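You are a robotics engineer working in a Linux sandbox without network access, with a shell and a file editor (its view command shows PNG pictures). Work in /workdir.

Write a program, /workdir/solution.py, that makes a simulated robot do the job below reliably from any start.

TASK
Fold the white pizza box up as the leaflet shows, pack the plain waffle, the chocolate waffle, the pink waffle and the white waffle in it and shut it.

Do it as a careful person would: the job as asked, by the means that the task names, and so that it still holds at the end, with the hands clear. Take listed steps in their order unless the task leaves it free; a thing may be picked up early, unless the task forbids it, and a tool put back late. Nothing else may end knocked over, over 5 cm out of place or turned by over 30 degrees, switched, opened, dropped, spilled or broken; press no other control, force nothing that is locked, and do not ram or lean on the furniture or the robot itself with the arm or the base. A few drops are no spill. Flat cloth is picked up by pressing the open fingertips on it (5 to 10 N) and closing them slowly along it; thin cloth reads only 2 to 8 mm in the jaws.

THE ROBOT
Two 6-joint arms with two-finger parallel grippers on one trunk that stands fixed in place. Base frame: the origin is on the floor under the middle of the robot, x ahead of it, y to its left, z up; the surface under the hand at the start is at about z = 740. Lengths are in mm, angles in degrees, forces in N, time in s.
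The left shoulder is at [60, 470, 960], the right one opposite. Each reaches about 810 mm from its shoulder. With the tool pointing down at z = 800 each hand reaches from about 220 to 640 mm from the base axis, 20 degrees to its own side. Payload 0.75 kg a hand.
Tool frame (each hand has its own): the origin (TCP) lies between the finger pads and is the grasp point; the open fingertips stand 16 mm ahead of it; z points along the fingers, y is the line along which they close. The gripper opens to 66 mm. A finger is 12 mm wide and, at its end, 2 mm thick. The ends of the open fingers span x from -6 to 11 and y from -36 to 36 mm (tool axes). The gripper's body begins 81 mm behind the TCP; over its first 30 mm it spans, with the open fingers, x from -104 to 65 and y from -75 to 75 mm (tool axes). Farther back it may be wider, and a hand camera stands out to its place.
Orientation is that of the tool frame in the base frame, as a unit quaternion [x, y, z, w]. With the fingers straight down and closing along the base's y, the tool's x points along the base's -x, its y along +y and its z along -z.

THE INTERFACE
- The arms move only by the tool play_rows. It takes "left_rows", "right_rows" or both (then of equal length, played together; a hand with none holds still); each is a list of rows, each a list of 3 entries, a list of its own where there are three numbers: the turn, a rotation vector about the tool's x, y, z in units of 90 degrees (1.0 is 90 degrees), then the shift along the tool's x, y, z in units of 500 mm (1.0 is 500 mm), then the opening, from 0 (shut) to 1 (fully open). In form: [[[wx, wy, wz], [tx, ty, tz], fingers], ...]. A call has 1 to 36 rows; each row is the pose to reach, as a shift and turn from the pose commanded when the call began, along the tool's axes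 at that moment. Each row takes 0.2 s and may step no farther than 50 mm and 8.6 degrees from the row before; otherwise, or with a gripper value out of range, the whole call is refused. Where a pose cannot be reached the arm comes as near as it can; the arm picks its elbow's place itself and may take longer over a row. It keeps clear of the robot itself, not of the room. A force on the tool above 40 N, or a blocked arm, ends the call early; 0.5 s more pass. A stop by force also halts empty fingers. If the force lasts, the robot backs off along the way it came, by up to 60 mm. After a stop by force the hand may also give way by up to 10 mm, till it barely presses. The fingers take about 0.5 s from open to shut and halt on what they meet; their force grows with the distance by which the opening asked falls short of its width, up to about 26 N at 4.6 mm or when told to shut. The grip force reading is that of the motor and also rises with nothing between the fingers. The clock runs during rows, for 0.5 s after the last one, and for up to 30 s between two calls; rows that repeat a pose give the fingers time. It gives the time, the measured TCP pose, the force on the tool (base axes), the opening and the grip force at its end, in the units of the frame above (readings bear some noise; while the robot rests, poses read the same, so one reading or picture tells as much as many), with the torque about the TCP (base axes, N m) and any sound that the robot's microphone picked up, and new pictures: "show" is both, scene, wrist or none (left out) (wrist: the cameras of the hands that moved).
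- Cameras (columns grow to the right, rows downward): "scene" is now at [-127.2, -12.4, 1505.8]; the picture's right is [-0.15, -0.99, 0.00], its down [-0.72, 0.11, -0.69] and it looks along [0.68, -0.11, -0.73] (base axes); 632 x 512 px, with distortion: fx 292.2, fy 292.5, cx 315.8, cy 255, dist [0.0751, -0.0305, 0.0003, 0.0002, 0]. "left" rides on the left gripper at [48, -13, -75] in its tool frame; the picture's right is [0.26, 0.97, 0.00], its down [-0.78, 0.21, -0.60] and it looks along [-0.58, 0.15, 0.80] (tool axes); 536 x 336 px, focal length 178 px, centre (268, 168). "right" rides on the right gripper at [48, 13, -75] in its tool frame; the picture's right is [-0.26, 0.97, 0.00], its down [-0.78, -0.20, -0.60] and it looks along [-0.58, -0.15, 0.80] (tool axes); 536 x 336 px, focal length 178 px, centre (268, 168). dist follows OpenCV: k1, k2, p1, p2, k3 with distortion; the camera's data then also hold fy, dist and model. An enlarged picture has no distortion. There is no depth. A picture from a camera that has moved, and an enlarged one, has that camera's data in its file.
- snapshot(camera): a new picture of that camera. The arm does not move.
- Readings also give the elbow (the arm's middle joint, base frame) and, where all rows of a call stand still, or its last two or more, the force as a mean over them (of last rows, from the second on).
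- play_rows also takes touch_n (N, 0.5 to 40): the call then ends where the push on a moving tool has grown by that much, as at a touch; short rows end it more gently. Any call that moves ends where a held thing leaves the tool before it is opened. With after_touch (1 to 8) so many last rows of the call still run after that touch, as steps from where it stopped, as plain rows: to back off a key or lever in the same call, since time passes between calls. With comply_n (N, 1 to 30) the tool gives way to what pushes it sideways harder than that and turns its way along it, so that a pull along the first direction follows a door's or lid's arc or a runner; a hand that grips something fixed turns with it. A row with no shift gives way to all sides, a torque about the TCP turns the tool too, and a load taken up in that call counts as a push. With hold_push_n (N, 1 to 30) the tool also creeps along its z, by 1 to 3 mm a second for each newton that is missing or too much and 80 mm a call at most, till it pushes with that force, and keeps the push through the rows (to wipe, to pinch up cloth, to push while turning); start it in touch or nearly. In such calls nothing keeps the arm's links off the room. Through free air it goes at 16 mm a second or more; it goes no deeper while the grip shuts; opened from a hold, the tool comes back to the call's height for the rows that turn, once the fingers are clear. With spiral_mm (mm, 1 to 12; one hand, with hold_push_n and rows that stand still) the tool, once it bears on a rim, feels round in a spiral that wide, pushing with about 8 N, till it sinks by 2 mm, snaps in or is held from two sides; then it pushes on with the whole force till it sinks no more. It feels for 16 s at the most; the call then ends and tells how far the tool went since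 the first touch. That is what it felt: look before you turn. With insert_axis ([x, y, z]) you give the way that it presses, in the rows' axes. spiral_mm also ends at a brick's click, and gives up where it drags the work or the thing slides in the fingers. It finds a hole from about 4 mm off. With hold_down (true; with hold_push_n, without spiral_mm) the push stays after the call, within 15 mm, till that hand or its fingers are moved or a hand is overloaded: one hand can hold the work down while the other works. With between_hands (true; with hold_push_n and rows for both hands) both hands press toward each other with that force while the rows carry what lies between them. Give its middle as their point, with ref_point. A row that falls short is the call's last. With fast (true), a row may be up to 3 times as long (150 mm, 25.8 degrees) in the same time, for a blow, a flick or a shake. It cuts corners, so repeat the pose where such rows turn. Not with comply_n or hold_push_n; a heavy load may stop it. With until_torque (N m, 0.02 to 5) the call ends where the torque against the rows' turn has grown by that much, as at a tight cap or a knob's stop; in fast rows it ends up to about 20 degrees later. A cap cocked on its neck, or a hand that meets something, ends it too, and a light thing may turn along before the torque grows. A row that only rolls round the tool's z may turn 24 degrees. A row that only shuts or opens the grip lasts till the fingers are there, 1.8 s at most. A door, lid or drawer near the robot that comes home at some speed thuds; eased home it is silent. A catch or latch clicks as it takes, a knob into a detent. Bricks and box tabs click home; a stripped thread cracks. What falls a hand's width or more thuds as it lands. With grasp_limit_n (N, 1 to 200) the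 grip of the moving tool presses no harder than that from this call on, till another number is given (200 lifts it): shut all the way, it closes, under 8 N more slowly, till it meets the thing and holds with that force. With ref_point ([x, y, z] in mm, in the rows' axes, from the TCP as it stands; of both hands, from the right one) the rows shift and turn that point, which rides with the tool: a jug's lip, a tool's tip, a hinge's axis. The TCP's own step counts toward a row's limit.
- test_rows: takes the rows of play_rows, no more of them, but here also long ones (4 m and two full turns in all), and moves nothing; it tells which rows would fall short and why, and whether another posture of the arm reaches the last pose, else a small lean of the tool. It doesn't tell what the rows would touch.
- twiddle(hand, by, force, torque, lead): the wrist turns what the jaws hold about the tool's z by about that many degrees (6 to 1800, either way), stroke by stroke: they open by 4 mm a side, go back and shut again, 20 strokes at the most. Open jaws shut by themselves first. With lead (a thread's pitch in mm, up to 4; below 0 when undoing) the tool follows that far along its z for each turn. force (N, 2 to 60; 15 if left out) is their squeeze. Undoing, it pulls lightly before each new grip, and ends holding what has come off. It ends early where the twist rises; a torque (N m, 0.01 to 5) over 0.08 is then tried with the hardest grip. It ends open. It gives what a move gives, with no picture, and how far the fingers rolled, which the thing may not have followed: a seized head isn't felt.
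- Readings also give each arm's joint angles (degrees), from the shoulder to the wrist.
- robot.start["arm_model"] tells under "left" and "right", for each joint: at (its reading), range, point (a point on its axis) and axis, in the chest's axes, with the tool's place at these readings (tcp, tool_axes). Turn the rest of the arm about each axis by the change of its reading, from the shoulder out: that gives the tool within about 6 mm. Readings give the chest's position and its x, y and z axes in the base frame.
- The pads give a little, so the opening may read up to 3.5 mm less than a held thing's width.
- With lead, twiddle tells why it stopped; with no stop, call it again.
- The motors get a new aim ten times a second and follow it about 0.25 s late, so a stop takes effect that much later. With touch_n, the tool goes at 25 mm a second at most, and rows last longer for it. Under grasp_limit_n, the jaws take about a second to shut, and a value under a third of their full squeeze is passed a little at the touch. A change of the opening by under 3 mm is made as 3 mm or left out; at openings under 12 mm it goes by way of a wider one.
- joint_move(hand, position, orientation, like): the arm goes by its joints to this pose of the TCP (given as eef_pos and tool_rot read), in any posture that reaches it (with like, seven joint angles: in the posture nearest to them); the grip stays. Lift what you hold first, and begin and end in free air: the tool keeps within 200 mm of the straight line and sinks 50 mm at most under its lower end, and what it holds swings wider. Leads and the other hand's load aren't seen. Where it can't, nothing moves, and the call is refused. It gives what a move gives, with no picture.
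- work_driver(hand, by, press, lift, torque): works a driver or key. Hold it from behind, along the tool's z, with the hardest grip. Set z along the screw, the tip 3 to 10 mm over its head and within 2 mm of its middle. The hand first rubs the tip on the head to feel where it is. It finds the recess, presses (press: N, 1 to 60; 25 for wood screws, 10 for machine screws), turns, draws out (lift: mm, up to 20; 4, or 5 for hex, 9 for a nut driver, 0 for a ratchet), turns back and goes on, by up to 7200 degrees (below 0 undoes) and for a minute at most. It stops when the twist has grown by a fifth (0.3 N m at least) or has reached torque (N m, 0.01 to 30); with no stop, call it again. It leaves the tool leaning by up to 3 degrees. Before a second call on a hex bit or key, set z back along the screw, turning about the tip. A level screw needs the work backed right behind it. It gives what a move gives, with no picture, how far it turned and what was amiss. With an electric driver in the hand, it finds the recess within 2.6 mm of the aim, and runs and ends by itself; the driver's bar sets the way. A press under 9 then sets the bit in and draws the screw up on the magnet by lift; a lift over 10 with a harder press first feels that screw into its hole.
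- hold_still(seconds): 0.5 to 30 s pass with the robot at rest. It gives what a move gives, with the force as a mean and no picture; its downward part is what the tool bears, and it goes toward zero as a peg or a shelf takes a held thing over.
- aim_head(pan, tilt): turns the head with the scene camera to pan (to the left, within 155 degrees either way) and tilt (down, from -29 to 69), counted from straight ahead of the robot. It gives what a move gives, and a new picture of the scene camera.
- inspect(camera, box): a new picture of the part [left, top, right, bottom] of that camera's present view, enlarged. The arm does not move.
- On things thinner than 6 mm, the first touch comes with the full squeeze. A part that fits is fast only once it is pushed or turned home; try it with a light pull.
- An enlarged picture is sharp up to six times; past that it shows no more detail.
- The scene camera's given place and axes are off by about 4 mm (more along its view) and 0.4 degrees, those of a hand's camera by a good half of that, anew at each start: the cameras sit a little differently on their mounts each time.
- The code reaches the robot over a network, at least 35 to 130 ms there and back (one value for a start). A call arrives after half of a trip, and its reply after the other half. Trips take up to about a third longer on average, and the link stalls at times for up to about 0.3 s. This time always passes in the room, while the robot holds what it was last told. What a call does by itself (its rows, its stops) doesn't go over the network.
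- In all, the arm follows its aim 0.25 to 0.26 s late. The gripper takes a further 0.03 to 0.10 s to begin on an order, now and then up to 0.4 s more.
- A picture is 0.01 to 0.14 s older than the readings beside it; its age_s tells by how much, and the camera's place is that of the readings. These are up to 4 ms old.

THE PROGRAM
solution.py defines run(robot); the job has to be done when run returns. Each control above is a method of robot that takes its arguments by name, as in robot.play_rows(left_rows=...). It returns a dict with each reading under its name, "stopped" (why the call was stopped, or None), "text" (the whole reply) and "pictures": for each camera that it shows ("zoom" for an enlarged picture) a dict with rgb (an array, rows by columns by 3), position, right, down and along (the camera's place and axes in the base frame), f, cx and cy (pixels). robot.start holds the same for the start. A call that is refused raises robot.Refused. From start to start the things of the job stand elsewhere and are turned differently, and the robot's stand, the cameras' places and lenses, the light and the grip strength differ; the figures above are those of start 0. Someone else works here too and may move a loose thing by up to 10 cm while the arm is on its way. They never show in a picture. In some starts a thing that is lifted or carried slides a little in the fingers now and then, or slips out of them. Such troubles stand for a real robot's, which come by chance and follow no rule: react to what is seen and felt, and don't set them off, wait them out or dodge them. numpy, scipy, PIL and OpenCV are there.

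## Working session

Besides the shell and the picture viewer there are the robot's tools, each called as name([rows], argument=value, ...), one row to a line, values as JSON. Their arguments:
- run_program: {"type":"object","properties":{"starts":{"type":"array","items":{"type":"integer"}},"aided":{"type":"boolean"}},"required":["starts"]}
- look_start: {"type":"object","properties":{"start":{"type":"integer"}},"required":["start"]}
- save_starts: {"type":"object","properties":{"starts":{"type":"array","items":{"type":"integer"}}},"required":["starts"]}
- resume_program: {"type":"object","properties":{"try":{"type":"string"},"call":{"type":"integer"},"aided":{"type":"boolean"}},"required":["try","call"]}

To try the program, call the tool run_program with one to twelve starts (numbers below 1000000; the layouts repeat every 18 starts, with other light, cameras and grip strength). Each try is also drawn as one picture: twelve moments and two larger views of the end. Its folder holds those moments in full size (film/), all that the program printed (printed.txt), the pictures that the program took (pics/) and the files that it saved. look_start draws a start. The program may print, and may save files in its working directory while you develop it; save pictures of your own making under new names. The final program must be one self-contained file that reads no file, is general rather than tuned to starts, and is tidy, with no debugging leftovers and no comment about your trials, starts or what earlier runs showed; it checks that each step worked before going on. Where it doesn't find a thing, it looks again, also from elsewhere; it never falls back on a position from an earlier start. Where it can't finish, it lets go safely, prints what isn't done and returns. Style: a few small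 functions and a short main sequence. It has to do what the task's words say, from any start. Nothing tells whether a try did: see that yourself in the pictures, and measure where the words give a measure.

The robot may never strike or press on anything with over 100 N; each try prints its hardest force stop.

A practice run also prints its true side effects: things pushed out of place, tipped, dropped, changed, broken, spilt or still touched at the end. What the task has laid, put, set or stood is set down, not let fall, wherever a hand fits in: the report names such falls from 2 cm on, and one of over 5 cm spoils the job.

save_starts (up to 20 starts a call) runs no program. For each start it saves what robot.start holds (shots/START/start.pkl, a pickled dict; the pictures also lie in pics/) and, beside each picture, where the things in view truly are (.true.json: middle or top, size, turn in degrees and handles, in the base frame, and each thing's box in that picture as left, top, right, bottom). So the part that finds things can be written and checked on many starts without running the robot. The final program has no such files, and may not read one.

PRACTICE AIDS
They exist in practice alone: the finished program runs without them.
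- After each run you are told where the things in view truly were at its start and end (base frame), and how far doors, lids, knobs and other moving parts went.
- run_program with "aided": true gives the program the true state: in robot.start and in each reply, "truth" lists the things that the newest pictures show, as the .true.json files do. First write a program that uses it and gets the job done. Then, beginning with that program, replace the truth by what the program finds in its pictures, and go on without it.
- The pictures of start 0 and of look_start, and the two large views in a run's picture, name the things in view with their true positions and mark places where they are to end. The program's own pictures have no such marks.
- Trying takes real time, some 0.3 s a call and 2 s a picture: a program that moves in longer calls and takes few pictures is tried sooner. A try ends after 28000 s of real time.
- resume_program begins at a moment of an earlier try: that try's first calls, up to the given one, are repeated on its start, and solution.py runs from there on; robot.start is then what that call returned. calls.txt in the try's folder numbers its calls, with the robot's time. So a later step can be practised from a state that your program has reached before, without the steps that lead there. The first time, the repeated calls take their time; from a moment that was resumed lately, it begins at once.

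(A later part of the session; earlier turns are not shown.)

run_program(starts=[23,26,28,29,32,35,31,20,24,27,30,33], aided=true)

```text
start 23: the program ran to its end; ended at 1402 s after 712 calls; force stops 0; side effects: none; picture: runs/059_start23/film.png
truly, at the start (base frame, mm): white pizza box middle [429.0, 78.0, 741.0], turned 167.0 degrees; plain waffle middle [567.0, -317.0, 760.0], turned 101.0 degrees; white pizza box inside top [429.0, 76.0, 743.0], turned 167.0 degrees; chocolate waffle middle [484.0, -329.0, 760.0], turned 94.0 degrees; pink waffle middle [401.0, -341.0, 760.0], turned 100.0 degrees; white waffle middle [317.0, -352.0, 760.0], turned 96.0 degrees; power valve middle [465.0, -453.0, 792.0], turned -90.0 degrees; power valve middle [400.0, -453.0, 792.0], turned -90.0 degrees; power valve middle [530.0, -453.0, 792.0], turned -90.0 degrees; white pizza box back wall middle [406.0, -24.0, 741.0], turned to -0.0 degrees (shut 90.0, open 0.0); white pizza box right back ear middle [278.0, 6.0, 741.0], turned to 0.0 degrees (shut 90.0, open 0.0); white pizza box right side middle [301.0, 107.0, 741.0], turned to 0.0 degrees (shut 90.0, open 0.0); waffle board middle [442.0, -335.0, 745.0], turned 98.0 degrees; rectifier valve middle [465.0, -518.0, 792.0], turned -90.0 degrees; small valve middle [310.0, -445.0, 778.0], turned -90.0 degrees; power valve middle [530.0, -518.0, 792.0], turned -90.0 degrees
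truly, at the end (base frame, mm): white pizza box middle [354.0, -63.0, 741.0], turned 0.0 degrees; plain waffle middle [400.0, -26.0, 753.0], turned -179.0 degrees; white pizza box inside top [354.0, -62.0, 743.0], turned 0.0 degrees; chocolate waffle middle [310.0, -26.0, 753.0], turned 0.0 degrees; pink waffle middle [399.0, -90.0, 753.0], turned 1.0 degrees; white waffle middle [310.0, -90.0, 753.0], turned 0.0 degrees; small valve middle [310.0, -445.0, 778.0], turned -90.0 degrees; power valve middle [400.0, -453.0, 792.0], turned -90.0 degrees; small valve middle [310.0, -495.0, 778.0], turned -90.0 degrees; wheel unit middle [332.0, 436.0, 769.0], turned -90.0 degrees; ball castor middle [332.0, 368.0, 753.0], turned -90.0 degrees; wheel unit middle [332.0, 506.0, 769.0], turned -90.0 degrees; small valve middle [310.0, -545.0, 778.0], turned -90.0 degrees; small valve block middle [310.0, -495.0, 748.0], turned -90.0 degrees; small valve middle [400.0, -518.0, 778.0], turned -90.0 degrees; power valve middle [465.0, -453.0, 792.0], turned -90.0 degrees
truly, parts that move: white pizza box back wall turns from 90 (shut) to 0 (open) degrees: -0 at the start, -0.7 to 90.5 on the way, 87.5 at the end; white pizza box right back ear turns from 90 (shut) to 0 (open) degrees: 0 at the start, -52.4 to 160.8 on the way, 89.4 at the end; white pizza box right side turns from 90 (shut) to 0 (open) degrees: 0 at the start, 0 to 152.8 on the way, 89.8 at the end; white pizza box lid turns from 90 (shut) to 0 (open) degrees: 0 at the start, -0.8 to 92.9 on the way, 92.9 at the end; white pizza box right lid wing turns from 90 (shut) to 0 (open) degrees: 0 at the start, 0 to 172 on the way, 99.1 at the end; white pizza box lid flap turns from 90 (shut) to 0 (open) degrees: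 0 at the start, 0 to 126.2 on the way, 86.9 at the end; white pizza box left back ear turns from 90 (shut) to 0 (open) degrees: 0 at the start, -25.9 to 153.5 on the way, 89.4 at the end; white pizza box left lid wing turns from 90 (shut) to 0 (open) degrees: 0 at the start, 0 to 172 on the way, 99 at the end
END t=1398 calls=712 retries=['get right side off x2', 'get left side off x2', 'fold left side x2', 'get liner off table x2', 'get left wing off x2', 'get flap off table x2', 'pack all waffles x4']

start 26: the program ran to its end; ended at 1438 s after 732 calls; force stops 0; side effects: none; picture: runs/059_start26/film.png
truly, at the start (base frame, mm): white pizza box middle [436.0, 107.0, 741.0], turned 166.0 degrees; plain waffle middle [321.0, -315.0, 760.0], turned -84.0 degrees; white pizza box inside top [436.0, 106.0, 743.0], turned 166.0 degrees; chocolate waffle middle [405.0, -310.0, 760.0], turned -91.0 degrees; pink waffle middle [489.0, -306.0, 760.0], turned -85.0 degrees; white waffle middle [573.0, -301.0, 760.0], turned -89.0 degrees; power valve middle [350.0, -453.0, 792.0], turned -90.0 degrees; power valve middle [415.0, -453.0, 792.0], turned -90.0 degrees; white pizza box right back ear middle [283.0, 40.0, 741.0], turned to 0.0 degrees (shut 90.0, open 0.0); waffle board middle [447.0, -308.0, 745.0], turned -87.0 degrees; power valve middle [480.0, -453.0, 792.0], turned -90.0 degrees; white pizza box right side middle [308.0, 140.0, 741.0], turned to 0.0 degrees (shut 90.0, open 0.0); white pizza box lid flap middle [362.0, -181.0, 741.0], turned to 0.0 degrees (shut 90.0, open 0.0); white pizza box right lid wing middle [267.0, -62.0, 741.0], turned to 0.0 degrees (shut 90.0, open 0.0); small valve middle [260.0, -445.0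, 778.0], turned -90.0 degrees; white pizza box back wall middle [410.0, 6.0, 741.0], turned to -0.0 degrees (shut 90.0, open 0.0)
truly, at the end (base frame, mm): white pizza box middle [360.0, -62.0, 741.0], turned -1.0 degrees; plain waffle middle [405.0, -26.0, 753.0], turned -1.0 degrees; white pizza box inside top [360.0, -61.0, 743.0], turned -1.0 degrees; chocolate waffle middle [318.0, -24.0, 753.0], turned 179.0 degrees; pink waffle middle [404.0, -88.0, 753.0], turned 179.0 degrees; white waffle middle [315.0, -86.0, 753.0], turned 179.0 degrees; power valve middle [350.0, -453.0, 792.0], turned -90.0 degrees; small valve middle [260.0, -445.0, 778.0], turned -90.0 degrees; wheel unit middle [282.0, 436.0, 769.0], turned -90.0 degrees; small valve middle [260.0, -495.0, 778.0], turned -90.0 degrees; power valve middle [415.0, -453.0, 792.0], turned -90.0 degrees; ball castor middle [282.0, 368.0, 753.0], turned -90.0 degrees; wheel unit middle [282.0, 506.0, 769.0], turned -90.0 degrees; small valve middle [350.0, -518.0, 778.0], turned -90.0 degrees; small valve middle [260.0, -545.0, 778.0], turned -90.0 degrees; small valve block middle [260.0, -495.0, 748.0], turned -90.0 degrees
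truly, parts that move: white pizza box right back ear turns from 90 (shut) to 0 (open) degrees: 0 at the start, -44.1 to 156.3 on the way, 89.4 at the end; white pizza box right side turns from 90 (shut) to 0 (open) degrees: 0 at the start, 0 to 150.6 on the way, 89.7 at the end; white pizza box lid flap turns from 90 (shut) to 0 (open) degrees: 0 at the start, 0 to 127.1 on the way, 86.9 at the end; white pizza box right lid wing turns from 90 (shut) to 0 (open) degrees: 0 at the start, 0 to 172 on the way, 99.1 at the end; white pizza box back wall turns from 90 (shut) to 0 (open) degrees: -0 at the start, -1 to 90.5 on the way, 87.5 at the end; white pizza box right front ear turns from 90 (shut) to 0 (open) degrees: -0 at the start, -44.2 to 160 on the way, 89.6 at the end; white pizza box lid turns from 90 (shut) to 0 (open) degrees: 0 at the start, -1.3 to 92.8 on the way, 92.8 at the end; white pizza box left lid wing turns from 90 (shut) to 0 (open) degrees: 0 at the start, 0 to 172 on the way, 98.7 at the end
END t=1422 calls=732 retries=['get right side off x2', 'get left side off x4', 'get liner off table x2', 'get left wing off x2', 'pack all waffles x4']

start 28: the program ran to its end; ended at 1307 s after 676 calls; force stops 0; side effects: none; picture: runs/059_start28/film.png
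truly, at the start (base frame, mm): white pizza box middle [384.0, 179.0, 741.0], turned 175.0 degrees; plain waffle middle [435.0, -284.0, 760.0], turned -82.0 degrees; white pizza box inside top [383.0, 177.0, 743.0], turned 175.0 degrees; chocolate waffle middle [518.0, -277.0, 760.0], turned -89.0 degrees; pink waffle middle [602.0, -269.0, 760.0], turned -83.0 degrees; white waffle middle [686.0, -262.0, 760.0], turned -87.0 degrees; white pizza box back wall middle [375.0, 75.0, 741.0], turned to -0.0 degrees (shut 90.0, open 0.0); white pizza box lid middle [367.0, -24.0, 741.0], turned to 0.0 degrees (shut 90.0, open 0.0); white pizza box right back ear middle [244.0, 87.0, 741.0], turned to 0.0 degrees (shut 90.0, open 0.0); white pizza box right lid wing middle [246.0, -17.0, 741.0], turned to 0.0 degrees (shut 90.0, open 0.0); white pizza box left back ear middle [506.0, 65.0, 741.0], turned to 0.0 degrees (shut 90.0, open 0.0); white pizza box left lid wing middle [487.0, -37.0, 741.0], turned to 0.0 degrees (shut 90.0, open 0.0); white pizza box lid flap middle [359.0, -118.0, 741.0], turned to 0.0 degrees (shut 90.0, open 0.0); white pizza box right side middle [252.0, 190.0, 741.0], turned to 0.0 degrees (shut 90.0, open 0.0); amplifier chassis middle [465.0, -715.0, 796.0], turned -90.0 degrees; white pizza box left side middle [515.0, 168.0, 741.0], turned to 0.0 degrees (shut 90.0, open 0.0)
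truly, at the end (base frame, mm): white pizza box middle [363.0, -57.0, 741.0], turned -1.0 degrees; plain waffle middle [408.0, -19.0, 753.0], turned 179.0 degrees; white pizza box inside top [363.0, -55.0, 743.0], turned -1.0 degrees; chocolate waffle middle [320.0, -11.0, 753.0], turned 179.0 degrees; pink waffle middle [403.0, -81.0, 753.0], turned 178.0 degrees; white waffle middle [322.0, -84.0, 753.0], turned 179.0 degrees; small valve middle [310.0, -395.0, 778.0], turned -90.0 degrees; small valve middle [310.0, -445.0, 778.0], turned -90.0 degrees; power valve middle [400.0, -403.0, 792.0], turned -90.0 degrees; small valve middle [310.0, -495.0, 778.0], turned -90.0 degrees; small valve block middle [310.0, -445.0, 748.0], turned -90.0 degrees; small valve middle [400.0, -468.0, 778.0], turned -90.0 degrees; ball castor middle [332.0, 418.0, 753.0], turned -90.0 degrees; wheel unit middle [332.0, 486.0, 769.0], turned -90.0 degrees; power valve middle [465.0, -403.0, 792.0], turned -90.0 degrees; rectifier valve middle [465.0, -468.0, 792.0], turned -90.0 degrees
truly, parts that move: white pizza box back wall turns from 90 (shut) to 0 (open) degrees: -0 at the start, -0.3 to 90.5 on the way, 87.6 at the end; white pizza box lid turns from 90 (shut) to 0 (open) degrees: 0 at the start, -0.9 to 93.2 on the way, 93.2 at the end; white pizza box right back ear turns from 90 (shut) to 0 (open) degrees: 0 at the start, -38.5 to 161.3 on the way, 89.4 at the end; white pizza box right lid wing turns from 90 (shut) to 0 (open) degrees: 0 at the start, 0 to 172 on the way, 99 at the end; white pizza box left back ear turns from 90 (shut) to 0 (open) degrees: 0 at the start, -34.3 to 157.7 on the way, 89.4 at the end; white pizza box left lid wing turns from 90 (shut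) to 0 (open) degrees: 0 at the start, 0 to 172 on the way, 98.9 at the end; white pizza box lid flap turns from 90 (shut) to 0 (open) degrees: 0 at the start, 0 to 128 on the way, 86.5 at the end; white pizza box right side turns from 90 (shut) to 0 (open) degrees: 0 at the start, 0 to 149.1 on the way, 89.7 at the end
END t=1302 calls=676 retries=['get left side off x2', 'get right side off x2', 'get liner off table x2', 'get right wing off x2', 'get left wing off x2', 'pack all waffles x4']

start 29: the program ran to its end; ended at 884 s after 478 calls; force stops 1, the hardest at 40 N; side effects: none; picture: runs/059_start29/film.png
truly, at the start (base frame, mm): white pizza box middle [401.0, 162.0, 741.0], turned 159.0 degrees; plain waffle middle [327.0, -236.0, 760.0], turned -87.0 degrees; white pizza box inside top [400.0, 161.0, 743.0], turned 159.0 degrees; chocolate waffle middle [411.0, -236.0, 760.0], turned -94.0 degrees; pink waffle middle [495.0, -237.0, 760.0], turned -88.0 degrees; white waffle middle [579.0, -238.0, 760.0], turned -92.0 degrees; white pizza box back wall middle [364.0, 65.0, 741.0], turned to -0.0 degrees (shut 90.0, open 0.0); white pizza box lid middle [329.0, -28.0, 741.0], turned to -0.0 degrees (shut 90.0, open 0.0); white pizza box right back ear middle [241.0, 111.0, 741.0], turned to 0.0 degrees (shut 90.0, open 0.0); white pizza box right lid wing middle [214.0, 12.0, 741.0], turned to 0.0 degrees (shut 90.0, open 0.0); power valve middle [400.0, -403.0, 792.0], turned -90.0 degrees; white pizza box left back ear middle [487.0, 19.0, 741.0], turned to 0.0 degrees (shut 90.0, open 0.0); white pizza box left lid wing middle [441.0, -74.0, 741.0], turned to 0.0 degrees (shut 90.0, open 0.0); small valve middle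 [310.0, -395.0, 778.0], turned -90.0 degrees; white pizza box right side middle [277.0, 209.0, 741.0], turned to 0.0 degrees (shut 90.0, open 0.0); power valve middle [465.0, -403.0, 792.0], turned -90.0 degrees
truly, at the end (base frame, mm): white pizza box middle [407.0, 148.0, 742.0], turned 178.0 degrees; plain waffle middle [327.0, -236.0, 760.0], turned -87.0 degrees; white pizza box inside top [407.0, 147.0, 743.0], turned 178.0 degrees; chocolate waffle middle [411.0, -236.0, 760.0], turned -94.0 degrees; pink waffle middle [495.0, -237.0, 760.0], turned -88.0 degrees; white waffle middle [579.0, -238.0, 760.0], turned -92.0 degrees; small valve middle [310.0, -395.0, 778.0], turned -90.0 degrees; small valve middle [310.0, -445.0, 778.0], turned -90.0 degrees; power valve middle [400.0, -403.0, 792.0], turned -90.0 degrees; small valve middle [310.0, -495.0, 778.0], turned -90.0 degrees; ball castor middle [332.0, 418.0, 753.0], turned -90.0 degrees; wheel unit middle [332.0, 486.0, 769.0], turned -90.0 degrees; small valve block middle [310.0, -445.0, 748.0], turned -90.0 degrees; small valve middle [400.0, -468.0, 778.0], turned -90.0 degrees; power valve middle [465.0, -403.0, 792.0], turned -90.0 degrees; wheel unit middle [332.0, 556.0, 769.0], turned -90.0 degrees
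truly, parts that move: white pizza box back wall turns from 90 (shut) to 0 (open) degrees: -0 at the start, -0.7 to 2.3 on the way, -0 at the end; white pizza box lid turns from 90 (shut) to 0 (open) degrees: -0 at the start, -0.1 to 0.1 on the way, 0 at the end; white pizza box right back ear turns from 90 (shut) to 0 (open) degrees: 0 at the start, -39.7 to 162.5 on the way, 90.1 at the end; white pizza box right lid wing turns from 90 (shut) to 0 (open) degrees: 0 at the start, 0 to 0.3 on the way, 0.3 at the end; white pizza box left back ear turns from 90 (shut) to 0 (open) degrees: 0 at the start, -45.7 to 154.4 on the way, 85.7 at the end; white pizza box left lid wing turns from 90 (shut) to 0 (open) degrees: 0 at the start, 0 to 0.1 on the way, 0.1 at the end; white pizza box right side turns from 90 (shut) to 0 (open) degrees: 0 at the start, 0 to 149.4 on the way, 89.6 at the end; white pizza box right front ear turns from 90 (shut) to 0 (open) degrees: -0 at the start, -39.8 to 164.9 on the way, 90 at the end
Stopped: could not lock the front wall. Not done: folding the tray, folding the lid, packing the waffles, shutting the box.
END t=884 calls=478 retries=['get right side off x2', 'get left side off x2', 'get liner off table x2', 'lock front wall x5']

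start 32: the program ran to its end; ended at 1303 s after 671 calls; force stops 0; side effects: none; picture: runs/059_start32/film.png
truly, at the start (base frame, mm): white pizza box middle [383.0, 198.0, 741.0], turned -173.0 degrees; plain waffle middle [764.0, -264.0, 760.0], turned 96.0 degrees; white pizza box inside top [384.0, 196.0, 743.0], turned -173.0 degrees; chocolate waffle middle [680.0, -268.0, 760.0], turned 89.0 degrees; pink waffle middle [596.0, -273.0, 760.0], turned 95.0 degrees; white waffle middle [512.0, -277.0, 760.0], turned 91.0 degrees; white pizza box back wall middle [396.0, 94.0, 741.0], turned to -0.0 degrees (shut 90.0, open 0.0); white pizza box right back ear middle [266.0, 79.0, 741.0], turned to 0.0 degrees (shut 90.0, open 0.0); white pizza box right side middle [253.0, 182.0, 741.0], turned to 0.0 degrees (shut 90.0, open 0.0); white pizza box lid middle [409.0, -4.0, 741.0], turned to 0.0 degrees (shut 90.0, open 0.0); white pizza box right lid wing middle [289.0, -22.0, 741.0], turned to 0.0 degrees (shut 90.0, open 0.0); power valve middle [400.0, -403.0, 792.0], turned -90.0 degrees; white pizza box left back ear middle [527.0, 111.0, 741.0], turned to 0.0 degrees (shut 90.0, open 0.0); white pizza box front wall middle [371.0, 301.0, 741.0], turned to -0.0 degrees (shut 90.0, open 0.0); small valve middle [310.0, -395.0, 778.0], turned -90.0 degrees; white pizza box right front ear middle [240.0, 286.0, 741.0], turned to -0.0 degrees (shut 90.0, open 0.0)
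truly, at the end (base frame, mm): white pizza box middle [363.0, -65.0, 741.0], turned 0.0 degrees; plain waffle middle [764.0, -264.0, 760.0], turned 96.0 degrees; white pizza box inside top [363.0, -63.0, 743.0], turned 0.0 degrees; chocolate waffle middle [680.0, -268.0, 760.0], turned 89.0 degrees; pink waffle middle [596.0, -273.0, 760.0], turned 95.0 degrees; white waffle middle [512.0, -277.0, 760.0], turned 91.0 degrees; small valve middle [310.0, -395.0, 778.0], turned -90.0 degrees; small valve middle [310.0, -445.0, 778.0], turned -90.0 degrees; power valve middle [400.0, -403.0, 792.0], turned -90.0 degrees; small valve middle [310.0, -495.0, 778.0], turned -90.0 degrees; small valve block middle [310.0, -445.0, 748.0], turned -90.0 degrees; ball castor middle [332.0, 418.0, 753.0], turned -90.0 degrees; small valve middle [400.0, -468.0, 778.0], turned -90.0 degrees; wheel unit middle [332.0, 486.0, 769.0], turned -90.0 degrees; white pizza box lid flap middle [363.0, 183.0, 859.0], turned to 71.4 degrees (shut 90.0, open 0.0); power valve middle [465.0, -403.0, 792.0], turned -90.0 degrees
truly, parts that move: white pizza box back wall turns from 90 (shut) to 0 (open) degrees: -0 at the start, -0.6 to 90.3 on the way, 29.9 at the end; white pizza box right back ear turns from 90 (shut) to 0 (open) degrees: 0 at the start, -41.3 to 162.3 on the way, 89.4 at the end; white pizza box right side turns from 90 (shut) to 0 (open) degrees: 0 at the start, 0 to 149.8 on the way, 89.9 at the end; white pizza box lid turns from 90 (shut) to 0 (open) degrees: 0 at the start, -0.6 to 10 on the way, -0.6 at the end; white pizza box right lid wing turns from 90 (shut) to 0 (open) degrees: 0 at the start, 0 to 170.4 on the way, 97.7 at the end; white pizza box left back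 ear turns from 90 (shut) to 0 (open) degrees: 0 at the start, -24.9 to 156.1 on the way, 87.1 at the end; white pizza box front wall turns from 90 (shut) to 0 (open) degrees: -0 at the start, -0.6 to 90.5 on the way, 89.5 at the end; white pizza box right front ear turns from 90 (shut) to 0 (open) degrees: -0 at the start, -41.4 to 156.1 on the way, 89.6 at the end
Stopped: could not pack all the waffles. Not done: packing the waffles, shutting the box.
END t=1266 calls=671 retries=['get left side off x2', 'get right side off x2', 'get left wing off x2', 'get flap off table x2', 'fold right wing x2', 'pack all waffles x10']

start 35: the program ran to its end; ended at 1404 s after 715 calls; force stops 0; side effects: none; picture: runs/059_start35/film.png
truly, at the start (base frame, mm): white pizza box middle [476.0, 105.0, 741.0], turned -179.0 degrees; plain waffle middle [333.0, -330.0, 760.0], turned -85.0 degrees; white pizza box inside top [476.0, 103.0, 743.0], turned -179.0 degrees; chocolate waffle middle [417.0, -327.0, 760.0], turned -92.0 degrees; pink waffle middle [501.0, -324.0, 760.0], turned -86.0 degrees; white waffle middle [585.0, -320.0, 760.0], turned -90.0 degrees; power valve middle [415.0, -453.0, 792.0], turned -90.0 degrees; power valve middle [480.0, -453.0, 792.0], turned -90.0 degrees; power valve middle [350.0, -453.0, 792.0], turned -90.0 degrees; rectifier valve middle [415.0, -518.0, 792.0], turned -90.0 degrees; power valve middle [480.0, -518.0, 792.0], turned -90.0 degrees; small valve middle [350.0, -518.0, 778.0], turned -90.0 degrees; valve block middle [415.0, -485.0, 748.0], turned -90.0 degrees; waffle board middle [459.0, -325.0, 745.0], turned -88.0 degrees; white pizza box right side middle [344.0, 104.0, 741.0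], turned to 0.0 degrees (shut 90.0, open 0.0); white pizza box right back ear middle [345.0, 0.0, 741.0], turned to 0.0 degrees (shut 90.0, open 0.0)
truly, at the end (base frame, mm): white pizza box middle [360.0, -80.0, 741.0], turned -1.0 degrees; white pizza box inside top [360.0, -78.0, 743.0], turned -1.0 degrees; chocolate waffle middle [321.0, -42.0, 753.0], turned 179.0 degrees; pink waffle middle [404.0, -105.0, 753.0], turned 180.0 degrees; white waffle middle [315.0, -106.0, 753.0], turned 179.0 degrees; power valve middle [350.0, -453.0, 792.0], turned -90.0 degrees; small valve middle [260.0, -445.0, 778.0], turned -90.0 degrees; wheel unit middle [282.0, 436.0, 769.0], turned -90.0 degrees; small valve middle [260.0, -495.0, 778.0], turned -90.0 degrees; power valve middle [415.0, -453.0, 792.0], turned -90.0 degrees; ball castor middle [282.0, 368.0, 753.0], turned -90.0 degrees; small valve middle [350.0, -518.0, 778.0], turned -90.0 degrees; wheel unit middle [282.0, 506.0, 769.0], turned -90.0 degrees; small valve middle [260.0, -545.0, 778.0], turned -90.0 degrees; rectifier valve middle [415.0, -518.0, 792.0], turned -90.0 degrees; side brush middle [396.0, 389.0, 747.0], turned -90.0 degrees
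truly, parts that move: white pizza box right side turns from 90 (shut) to 0 (open) degrees: 0 at the start, 0 to 153.1 on the way, 89.8 at the end; white pizza box right back ear turns from 90 (shut) to 0 (open) degrees: 0 at the start, -53.1 to 154.6 on the way, 89.4 at the end; white pizza box back wall turns from 90 (shut) to 0 (open) degrees: -0 at the start, -1 to 90.5 on the way, 87.5 at the end; white pizza box right lid wing turns from 90 (shut) to 0 (open) degrees: 0 at the start, 0 to 172 on the way, 99.1 at the end; white pizza box lid turns from 90 (shut) to 0 (open) degrees: 0 at the start, -1.1 to 92.9 on the way, 92.9 at the end; white pizza box lid flap turns from 90 (shut) to 0 (open) degrees: 0 at the start, 0 to 125.1 on the way, 86.8 at the end; white pizza box left back ear turns from 90 (shut) to 0 (open) degrees: 0 at the start, -41.4 to 155.1 on the way, 89.4 at the end; white pizza box left lid wing turns from 90 (shut) to 0 (open) degrees: 0 at the start, 0 to 172 on the way, 99.1 at the end
END t=1400 calls=715 retries=['get right side off x2', 'get left side off x2', 'get liner off table x2', 'get left wing off x2', 'move box x2', 'pack all waffles x4']

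start 31: the program ran to its end; ended at 1456 s after 750 calls; force stops 0; side effects: none; picture: runs/059_start31/film.png
truly, at the start (base frame, mm): white pizza box middle [462.0, 124.0, 741.0], turned 141.0 degrees; plain waffle middle [616.0, -270.0, 760.0], turned 96.0 degrees; white pizza box inside top [461.0, 123.0, 743.0], turned 141.0 degrees; chocolate waffle middle [532.0, -274.0, 760.0], turned 89.0 degrees; pink waffle middle [448.0, -279.0, 760.0], turned 95.0 degrees; white waffle middle [364.0, -283.0, 760.0], turned 91.0 degrees; power valve middle [450.0, -403.0, 792.0], turned -90.0 degrees; white pizza box back wall middle [396.0, 43.0, 741.0], turned to -0.0 degrees (shut 90.0, open 0.0); white pizza box lid middle [333.0, -33.0, 741.0], turned to -0.0 degrees (shut 90.0, open 0.0); power valve middle [515.0, -403.0, 792.0], turned -90.0 degrees; small valve middle [360.0, -395.0, 778.0], turned -90.0 degrees; white pizza box right back ear middle [294.0, 127.0, 741.0], turned to 0.0 degrees (shut 90.0, open 0.0); white pizza box right lid wing middle [237.0, 41.0, 741.0], turned to 0.0 degrees (shut 90.0, open 0.0); small valve middle [360.0, -445.0, 778.0], turned -90.0 degrees; small valve middle [450.0, -468.0, 778.0], turned -90.0 degrees; rectifier valve middle [515.0, -468.0, 792.0], turned -90.0 degrees
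truly, at the end (base frame, mm): white pizza box middle [367.0, -62.0, 741.0], turned -1.0 degrees; plain waffle middle [415.0, -24.0, 753.0], turned -1.0 degrees; white pizza box inside top [367.0, -61.0, 743.0], turned -1.0 degrees; chocolate waffle middle [323.0, -21.0, 753.0], turned 0.0 degrees; pink waffle middle [412.0, -87.0, 753.0], turned -1.0 degrees; white waffle middle [323.0, -87.0, 753.0], turned -1.0 degrees; small valve middle [360.0, -395.0, 778.0], turned -90.0 degrees; small valve middle [360.0, -445.0, 778.0], turned -90.0 degrees; small valve middle [360.0, -495.0, 778.0], turned -90.0 degrees; power valve middle [450.0, -403.0, 792.0], turned -90.0 degrees; ball castor middle [382.0, 418.0, 753.0], turned -90.0 degrees; wheel unit middle [382.0, 486.0, 769.0], turned -90.0 degrees; small valve block middle [360.0, -445.0, 748.0], turned -90.0 degrees; small valve middle [450.0, -468.0, 778.0], turned -90.0 degrees; wheel unit middle [382.0, 556.0, 769.0], turned -90.0 degrees; power valve middle [515.0, -403.0, 792.0], turned -90.0 degrees
truly, parts that move: white pizza box back wall turns from 90 (shut) to 0 (open) degrees: -0 at the start, -0.6 to 90.6 on the way, 87.6 at the end; white pizza box lid turns from 90 (shut) to 0 (open) degrees: -0 at the start, -1 to 93.5 on the way, 93.5 at the end; white pizza box right back ear turns from 90 (shut) to 0 (open) degrees: 0 at the start, -48.6 to 160.3 on the way, 89.5 at the end; white pizza box right lid wing turns from 90 (shut) to 0 (open) degrees: 0 at the start, 0 to 172 on the way, 98.6 at the end; white pizza box left lid wing turns from 90 (shut) to 0 (open) degrees: 0 at the start, 0 to 172 on the way, 99.4 at the end; white pizza box lid flap turns from 90 (shut) to 0 (open) degrees: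 0 at the start, 0 to 128.9 on the way, 86.3 at the end; white pizza box left back ear turns from 90 (shut) to 0 (open) degrees: 0 at the start, -45.7 to 156.4 on the way, 89.4 at the end; white pizza box right side turns from 90 (shut) to 0 (open) degrees: 0 at the start, 0 to 151.7 on the way, 89.9 at the end
END t=1451 calls=750 retries=['get right side off x4', 'get left side off x2', 'fold right front ear x2', 'get left wing off x2', 'move box x2', 'pack all waffles x4']

start 20: the program ran to its end; ended at 1346 s after 704 calls; force stops 0; side effects: none; picture: runs/059_start20/film.png
truly, at the start (base frame, mm): white pizza box middle [434.0, 112.0, 741.0], turned 168.0 degrees; plain waffle middle [590.0, -260.0, 760.0], turned 96.0 degrees; white pizza box inside top [433.0, 110.0, 743.0], turned 168.0 degrees; chocolate waffle middle [506.0, -265.0, 760.0], turned 89.0 degrees; pink waffle middle [423.0, -270.0, 760.0], turned 95.0 degrees; white waffle middle [339.0, -275.0, 760.0], turned 91.0 degrees; power valve middle [400.0, -403.0, 792.0], turned -90.0 degrees; small valve middle [310.0, -395.0, 778.0], turned -90.0 degrees; power valve middle [465.0, -403.0, 792.0], turned -90.0 degrees; small valve middle [310.0, -445.0, 778.0], turned -90.0 degrees; waffle board middle [464.0, -267.0, 745.0], turned 93.0 degrees; white pizza box right back ear middle [283.0, 38.0, 741.0], turned to 0.0 degrees (shut 90.0, open 0.0); white pizza box lid flap middle [372.0, -179.0, 741.0], turned to 0.0 degrees (shut 90.0, open 0.0); white pizza box back wall middle [412.0, 10.0, 741.0], turned to -0.0 degrees (shut 90.0, open 0.0); white pizza box right side middle [305.0, 139.0, 741.0], turned to 0.0 degrees (shut 90.0, open 0.0); power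 valve middle [530.0, -403.0, 792.0], turned -90.0 degrees
truly, at the end (base frame, mm): white pizza box middle [365.0, -59.0, 741.0], turned -1.0 degrees; plain waffle middle [410.0, -19.0, 753.0], turned -1.0 degrees; white pizza box inside top [365.0, -57.0, 743.0], turned -1.0 degrees; chocolate waffle middle [325.0, -19.0, 753.0], turned 0.0 degrees; pink waffle middle [410.0, -84.0, 753.0], turned 0.0 degrees; white waffle middle [323.0, -82.0, 753.0], turned -1.0 degrees; small valve middle [310.0, -395.0, 778.0], turned -90.0 degrees; small valve middle [310.0, -445.0, 778.0], turned -90.0 degrees; power valve middle [400.0, -403.0, 792.0], turned -90.0 degrees; small valve middle [310.0, -495.0, 778.0], turned -90.0 degrees; small valve block middle [310.0, -445.0, 748.0], turned -90.0 degrees; small valve middle [400.0, -468.0, 778.0], turned -90.0 degrees; ball castor middle [332.0, 418.0, 753.0], turned -90.0 degrees; wheel unit middle [332.0, 486.0, 769.0], turned -90.0 degrees; power valve middle [465.0, -403.0, 792.0], turned -90.0 degrees; rectifier valve middle [465.0, -468.0, 792.0], turned -90.0 degrees
truly, parts that move: white pizza box right back ear turns from 90 (shut) to 0 (open) degrees: 0 at the start, -46.7 to 158.6 on the way, 89.4 at the end; white pizza box lid flap turns from 90 (shut) to 0 (open) degrees: 0 at the start, 0 to 127.7 on the way, 86.1 at the end; white pizza box back wall turns from 90 (shut) to 0 (open) degrees: -0 at the start, -0.9 to 90.5 on the way, 87.6 at the end; white pizza box right side turns from 90 (shut) to 0 (open) degrees: 0 at the start, 0 to 151.2 on the way, 89.7 at the end; white pizza box lid turns from 90 (shut) to 0 (open) degrees: 0 at the start, -0.8 to 93.7 on the way, 93.7 at the end; white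 pizza box right lid wing turns from 90 (shut) to 0 (open) degrees: 0 at the start, 0 to 172 on the way, 99.2 at the end; white pizza box left lid wing turns from 90 (shut) to 0 (open) degrees: 0 at the start, 0 to 170.7 on the way, 97.7 at the end; white pizza box left back ear turns from 90 (shut) to 0 (open) degrees: 0 at the start, -49.8 to 159.4 on the way, 89.4 at the end
END t=1342 calls=704 retries=['get right side off x2', 'get left side off x2', 'get liner off table x2', 'get left wing off x2', 'get flap off table x2', 'pack all waffles x4']

start 24: the program ran to its end; ended at 946 s after 506 calls; force stops 3, the hardest at 40 N; side effects: none; picture: runs/059_start24/film.png
truly, at the start (base frame, mm): white pizza box middle [438.0, 133.0, 741.0], turned 164.0 degrees; plain waffle middle [657.0, -323.0, 760.0], turned 82.0 degrees; white pizza box inside top [438.0, 131.0, 743.0], turned 164.0 degrees; chocolate waffle middle [574.0, -307.0, 760.0], turned 75.0 degrees; pink waffle middle [492.0, -290.0, 760.0], turned 81.0 degrees; white waffle middle [410.0, -274.0, 760.0], turned 77.0 degrees; small valve middle [360.0, -445.0, 778.0], turned -90.0 degrees; power valve middle [450.0, -453.0, 792.0], turned -90.0 degrees; white pizza box right back ear middle [283.0, 69.0, 741.0], turned to 0.0 degrees (shut 90.0, open 0.0); white pizza box right lid wing middle [265.0, -32.0, 741.0], turned to 0.0 degrees (shut 90.0, open 0.0); small valve middle [360.0, -495.0, 778.0], turned -90.0 degrees; power valve middle [515.0, -453.0, 792.0], turned -90.0 degrees; white pizza box back wall middle [409.0, 32.0, 741.0], turned to -0.0 degrees (shut 90.0, open 0.0); white pizza box lid middle [382.0, -63.0, 741.0], turned to -0.0 degrees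 (shut 90.0, open 0.0); waffle board middle [533.0, -299.0, 745.0], turned 79.0 degrees; white pizza box lid flap middle [356.0, -154.0, 741.0], turned to 0.0 degrees (shut 90.0, open 0.0)
truly, at the end (base frame, mm): white pizza box middle [409.0, 123.0, 742.0], turned 179.0 degrees; plain waffle middle [657.0, -323.0, 760.0], turned 82.0 degrees; white pizza box inside top [409.0, 122.0, 743.0], turned 179.0 degrees; chocolate waffle middle [574.0, -307.0, 760.0], turned 75.0 degrees; pink waffle middle [492.0, -290.0, 760.0], turned 81.0 degrees; white waffle middle [410.0, -274.0, 760.0], turned 77.0 degrees; small valve middle [360.0, -445.0, 778.0], turned -90.0 degrees; small valve middle [360.0, -495.0, 778.0], turned -90.0 degrees; wheel unit middle [375.0, 429.0, 769.0], turned -91.0 degrees; power valve middle [450.0, -453.0, 792.0], turned -90.0 degrees; ball castor middle [382.0, 368.0, 753.0], turned -90.0 degrees; wheel unit middle [382.0, 506.0, 769.0], turned -90.0 degrees; small valve middle [360.0, -545.0, 778.0], turned -90.0 degrees; small valve block middle [360.0, -495.0, 748.0], turned -90.0 degrees; white pizza box inner wall middle [411.0, 260.0, 784.0], turned to 55.2 degrees (shut 90.0, open 0.0); small valve middle [450.0, -518.0, 778.0], turned -90.0 degrees
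truly, parts that move: white pizza box right back ear turns from 90 (shut) to 0 (open) degrees: 0 at the start, -35.3 to 155.6 on the way, 86.2 at the end; white pizza box right lid wing turns from 90 (shut) to 0 (open) degrees: 0 at the start, 0 to 0 on the way, 0 at the end; white pizza box back wall turns from 90 (shut) to 0 (open) degrees: -0 at the start, -0.6 to 4.7 on the way, 0 at the end; white pizza box lid turns from 90 (shut) to 0 (open) degrees: -0 at the start, -0 to 0.4 on the way, -0 at the end; white pizza box lid flap turns from 90 (shut) to 0 (open) degrees: 0 at the start, 0 to 0 on the way, 0 at the end; white pizza box right front ear turns from 90 (shut) to 0 (open) degrees: -0 at the start, -35.3 to 156.6 on the way, 86.9 at the end; white pizza box left lid wing turns from 90 (shut) to 0 (open) degrees: 0 at the start, 0 to 0.3 on the way, 0.3 at the end; white pizza box left back ear turns from 90 (shut) to 0 (open) degrees: 0 at the start, -34.6 to 157.5 on the way, 87.3 at the end
Stopped: could not lock the front wall. Not done: folding the tray, folding the lid, packing the waffles, shutting the box.
END t=946 calls=506 retries=['get right side off x2', 'get left side off x2', 'fold right front ear x2', 'get liner off table x2', 'lock front wall x5']

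start 27: the program ran to its end; ended at 987 s after 536 calls; force stops 2, the hardest at 40 N; side effects: none; picture: runs/059_start27/film.png
truly, at the start (base frame, mm): white pizza box middle [465.0, 90.0, 741.0], turned -179.0 degrees; plain waffle middle [400.0, -301.0, 760.0], turned -83.0 degrees; white pizza box inside top [465.0, 88.0, 743.0], turned -179.0 degrees; chocolate waffle middle [484.0, -296.0, 760.0], turned -90.0 degrees; pink waffle middle [568.0, -290.0, 760.0], turned -84.0 degrees; white waffle middle [651.0, -284.0, 760.0], turned -88.0 degrees; white pizza box right side middle [333.0, 88.0, 741.0], turned to 0.0 degrees (shut 90.0, open 0.0); white pizza box right back ear middle [334.0, -15.0, 741.0], turned to 0.0 degrees (shut 90.0, open 0.0); power valve middle [400.0, -403.0, 792.0], turned -90.0 degrees; power valve middle [465.0, -403.0, 792.0], turned -90.0 degrees; white pizza box right front ear middle [332.0, 193.0, 741.0], turned to -0.0 degrees (shut 90.0, open 0.0); white pizza box back wall middle [466.0, -14.0, 741.0], turned to -0.0 degrees (shut 90.0, open 0.0); rectifier valve middle [465.0, -468.0, 792.0], turned -90.0 degrees; small valve middle [310.0, -395.0, 778.0], turned -90.0 degrees; white pizza box right lid wing middle [346.0, -118.0, 741.0], turned to 0.0 degrees (shut 90.0, open 0.0); power valve middle [530.0, -403.0, 792.0], turned -90.0 degrees
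truly, at the end (base frame, mm): white pizza box middle [394.0, 110.0, 742.0], turned 180.0 degrees; plain waffle middle [400.0, -301.0, 760.0], turned -83.0 degrees; white pizza box inside top [394.0, 109.0, 743.0], turned 180.0 degrees; chocolate waffle middle [484.0, -296.0, 760.0], turned -90.0 degrees; pink waffle middle [568.0, -290.0, 760.0], turned -84.0 degrees; white waffle middle [651.0, -284.0, 760.0], turned -88.0 degrees; small valve middle [310.0, -395.0, 778.0], turned -90.0 degrees; small valve middle [310.0, -445.0, 778.0], turned -90.0 degrees; power valve middle [400.0, -403.0, 792.0], turned -90.0 degrees; small valve middle [310.0, -495.0, 778.0], turned -90.0 degrees; small valve block middle [310.0, -445.0, 748.0], turned -90.0 degrees; ball castor middle [332.0, 418.0, 753.0], turned -90.0 degrees; small valve middle [400.0, -468.0, 778.0], turned -90.0 degrees; wheel unit middle [332.0, 486.0, 769.0], turned -90.0 degrees; power valve middle [465.0, -403.0, 792.0], turned -90.0 degrees; white pizza box inner wall middle [394.0, 224.0, 809.0], turned to 43.1 degrees (shut 90.0, open 0.0)
truly, parts that move: white pizza box right side turns from 90 (shut) to 0 (open) degrees: 0 at the start, 0 to 150.4 on the way, 89.4 at the end; white pizza box right back ear turns from 90 (shut) to 0 (open) degrees: 0 at the start, -43.5 to 161.1 on the way, 88.5 at the end; white pizza box right front ear turns from 90 (shut) to 0 (open) degrees: -0 at the start, -43.6 to 158.9 on the way, 87.3 at the end; white pizza box back wall turns from 90 (shut) to 0 (open) degrees: -0 at the start, -0.5 to 4.8 on the way, 0 at the end; white pizza box right lid wing turns from 90 (shut) to 0 (open) degrees: 0 at the start, 0 to 0.5 on the way, 0.5 at the end; white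 pizza box lid turns from 90 (shut) to 0 (open) degrees: 0 at the start, -0.1 to 0.3 on the way, -0 at the end; white pizza box lid flap turns from 90 (shut) to 0 (open) degrees: 0 at the start, 0 to 0.1 on the way, 0.1 at the end; white pizza box left back ear turns from 90 (shut) to 0 (open) degrees: 0 at the start, -39.5 to 157.6 on the way, 87 at the end
Stopped: could not lock the front wall. Not done: folding the tray, folding the lid, packing the waffles, shutting the box.
END t=987 calls=536 retries=['get right side off x2', 'get left side off x3', 'fold right front ear x2', 'get liner off table x2', 'lock front wall x5']

start 30: the program ran to its end; ended at 1512 s after 802 calls; force stops 1, the hardest at 40 N; side effects: none; picture: runs/059_start30/film.png
truly, at the start (base frame, mm): white pizza box middle [431.0, 150.0, 741.0], turned 150.0 degrees; plain waffle middle [631.0, -280.0, 760.0], turned 90.0 degrees; white pizza box inside top [430.0, 148.0, 743.0], turned 150.0 degrees; chocolate waffle middle [547.0, -275.0, 760.0], turned 83.0 degrees; pink waffle middle [463.0, -270.0, 760.0], turned 89.0 degrees; white waffle middle [379.0, -265.0, 760.0], turned 85.0 degrees; white pizza box back wall middle [379.0, 59.0, 741.0], turned to -0.0 degrees (shut 90.0, open 0.0); white pizza box lid middle [330.0, -27.0, 741.0], turned to -0.0 degrees (shut 90.0, open 0.0); white pizza box right back ear middle [265.0, 125.0, 741.0], turned to 0.0 degrees (shut 90.0, open 0.0); power valve middle [400.0, -403.0, 792.0], turned -90.0 degrees; small valve middle [310.0, -395.0, 778.0], turned -90.0 degrees; white pizza box right lid wing middle [223.0, 30.0, 741.0], turned to 0.0 degrees (shut 90.0, open 0.0); power valve middle [465.0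, -403.0, 792.0], turned -90.0 degrees; white pizza box right side middle [316.0, 215.0, 741.0], turned to 0.0 degrees (shut 90.0, open 0.0); white pizza box lid flap middle [284.0, -109.0, 741.0], turned to 0.0 degrees (shut 90.0, open 0.0); waffle board middle [505.0, -273.0, 745.0], turned 87.0 degrees
truly, at the end (base frame, mm): white pizza box middle [354.0, -64.0, 741.0], turned -1.0 degrees; plain waffle middle [399.0, -28.0, 753.0], turned 0.0 degrees; white pizza box inside top [354.0, -63.0, 743.0], turned -1.0 degrees; chocolate waffle middle [311.0, -26.0, 753.0], turned -1.0 degrees; pink waffle middle [397.0, -92.0, 753.0], turned -1.0 degrees; white waffle middle [310.0, -91.0, 753.0], turned -1.0 degrees; small valve middle [310.0, -395.0, 778.0], turned -90.0 degrees; small valve middle [310.0, -445.0, 778.0], turned -90.0 degrees; power valve middle [400.0, -403.0, 792.0], turned -90.0 degrees; small valve middle [310.0, -495.0, 778.0], turned -90.0 degrees; ball castor middle [332.0, 418.0, 753.0], turned -90.0 degrees; wheel unit middle [332.0, 486.0, 769.0], turned -90.0 degrees; small valve block middle [310.0, -445.0, 748.0], turned -90.0 degrees; small valve middle [400.0, -468.0, 778.0], turned -90.0 degrees; power valve middle [465.0, -403.0, 792.0], turned -90.0 degrees; rectifier valve middle [465.0, -468.0, 792.0], turned -90.0 degrees
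truly, parts that move: white pizza box back wall turns from 90 (shut) to 0 (open) degrees: -0 at the start, -1.1 to 90.5 on the way, 87.5 at the end; white pizza box lid turns from 90 (shut) to 0 (open) degrees: -0 at the start, -1.4 to 92.9 on the way, 92.9 at the end; white pizza box right back ear turns from 90 (shut) to 0 (open) degrees: 0 at the start, -41.7 to 160.6 on the way, 89.4 at the end; white pizza box right lid wing turns from 90 (shut) to 0 (open) degrees: 0 at the start, 0 to 172 on the way, 99.2 at the end; white pizza box right side turns from 90 (shut) to 0 (open) degrees: 0 at the start, 0 to 149.9 on the way, 89.6 at the end; white pizza box lid flap turns from 90 (shut) to 0 (open) degrees: 0 at the start, 0 to 127.6 on the way, 86.8 at the end; white pizza box right front ear turns from 90 (shut) to 0 (open) degrees: -0 at the start, -41.8 to 158.5 on the way, 89.6 at the end; white pizza box left lid wing turns from 90 (shut) to 0 (open) degrees: 0 at the start, 0 to 172 on the way, 98.8 at the end
END t=1508 calls=802 retries=['get right side off x2', 'get left side off x2', 'lock front wall x4', 'get right wing off x2', 'get left wing off x2', 'pack all waffles x4']

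start 33: the program ran to its end; ended at 860 s after 471 calls; force stops 0; side effects: none; picture: runs/059_start33/film.png
truly, at the start (base frame, mm): white pizza box middle [444.0, 21.0, 741.0], turned -24.0 degrees; plain waffle middle [582.0, -276.0, 760.0], turned 94.0 degrees; white pizza box inside top [445.0, 23.0, 743.0], turned -24.0 degrees; chocolate waffle middle [498.0, -277.0, 760.0], turned 87.0 degrees; pink waffle middle [414.0, -278.0, 760.0], turned 93.0 degrees; white waffle middle [330.0, -279.0, 760.0], turned 89.0 degrees; power valve middle [400.0, -403.0, 792.0], turned -90.0 degrees; power valve middle [465.0, -403.0, 792.0], turned -90.0 degrees; small valve middle [310.0, -395.0, 778.0], turned -90.0 degrees; rectifier valve middle [465.0, -468.0, 792.0], turned -90.0 degrees; small valve middle [310.0, -445.0, 778.0], turned -90.0 degrees; small valve middle [400.0, -468.0, 778.0], turned -90.0 degrees; power valve middle [530.0, -403.0, 792.0], turned -90.0 degrees; waffle board middle [456.0, -278.0, 745.0], turned 91.0 degrees; white pizza box left side middle [324.0, 75.0, 741.0], turned to 0.0 degrees (shut 90.0, open 0.0); valve block middle [465.0, -435.0, 748.0], turned -90.0 degrees
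truly, at the end (base frame, mm): white pizza box middle [396.0, 27.0, 742.0], turned 1.0 degrees; plain waffle middle [583.0, -276.0, 760.0], turned 94.0 degrees; white pizza box inside top [396.0, 29.0, 743.0], turned 1.0 degrees; chocolate waffle middle [499.0, -277.0, 760.0], turned 87.0 degrees; pink waffle middle [418.0, -271.0, 760.0], turned 92.0 degrees; white waffle middle [331.0, -279.0, 760.0], turned 89.0 degrees; small valve middle [310.0, -395.0, 778.0], turned -90.0 degrees; small valve middle [310.0, -445.0, 778.0], turned -90.0 degrees; power valve middle [400.0, -403.0, 792.0], turned -90.0 degrees; small valve middle [310.0, -495.0, 778.0], turned -90.0 degrees; ball castor middle [332.0, 418.0, 753.0], turned -90.0 degrees; wheel unit middle [332.0, 486.0, 769.0], turned -90.0 degrees; small valve middle [400.0, -468.0, 778.0], turned -90.0 degrees; small valve block middle [310.0, -445.0, 748.0], turned -90.0 degrees; power valve middle [465.0, -403.0, 792.0], turned -90.0 degrees; rectifier valve middle [465.0, -468.0, 792.0], turned -90.0 degrees
truly, parts that move: white pizza box left side turns from 90 (shut) to 0 (open) degrees: 0 at the start, 0 to 151.3 on the way, 90.2 at the end; white pizza box front wall turns from 90 (shut) to 0 (open) degrees: -0 at the start, -0.1 to 90.5 on the way, 51.7 at the end; white pizza box wall top turns from 90 (shut) to 0 (open) degrees: -0 at the start, -0.1 to 97.2 on the way, 55 at the end; white pizza box left front ear turns from 90 (shut) to 0 (open) degrees: -0 at the start, -47 to 159.5 on the way, 88.4 at the end; white pizza box back wall turns from 90 (shut) to 0 (open) degrees: -0 at the start, -0.7 to 0.2 on the way, 0 at the end; white pizza box inner wall turns from 90 (shut) to 0 (open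) degrees: -0 at the start, -0 to 110 on the way, 56.6 at the end; white pizza box left back ear turns from 90 (shut) to 0 (open) degrees: 0 at the start, -46.9 to 160.7 on the way, 89.1 at the end; white pizza box right side turns from 90 (shut) to 0 (open) degrees: 0 at the start, 0 to 148.6 on the way, 88.7 at the end
Stopped: could not lock the front wall. Not done: folding the tray, folding the lid, packing the waffles, shutting the box.
END t=860 calls=471 retries=['get left side off x2', 'get right side off x2', 'square sides x2', 'lock front wall x5']
```

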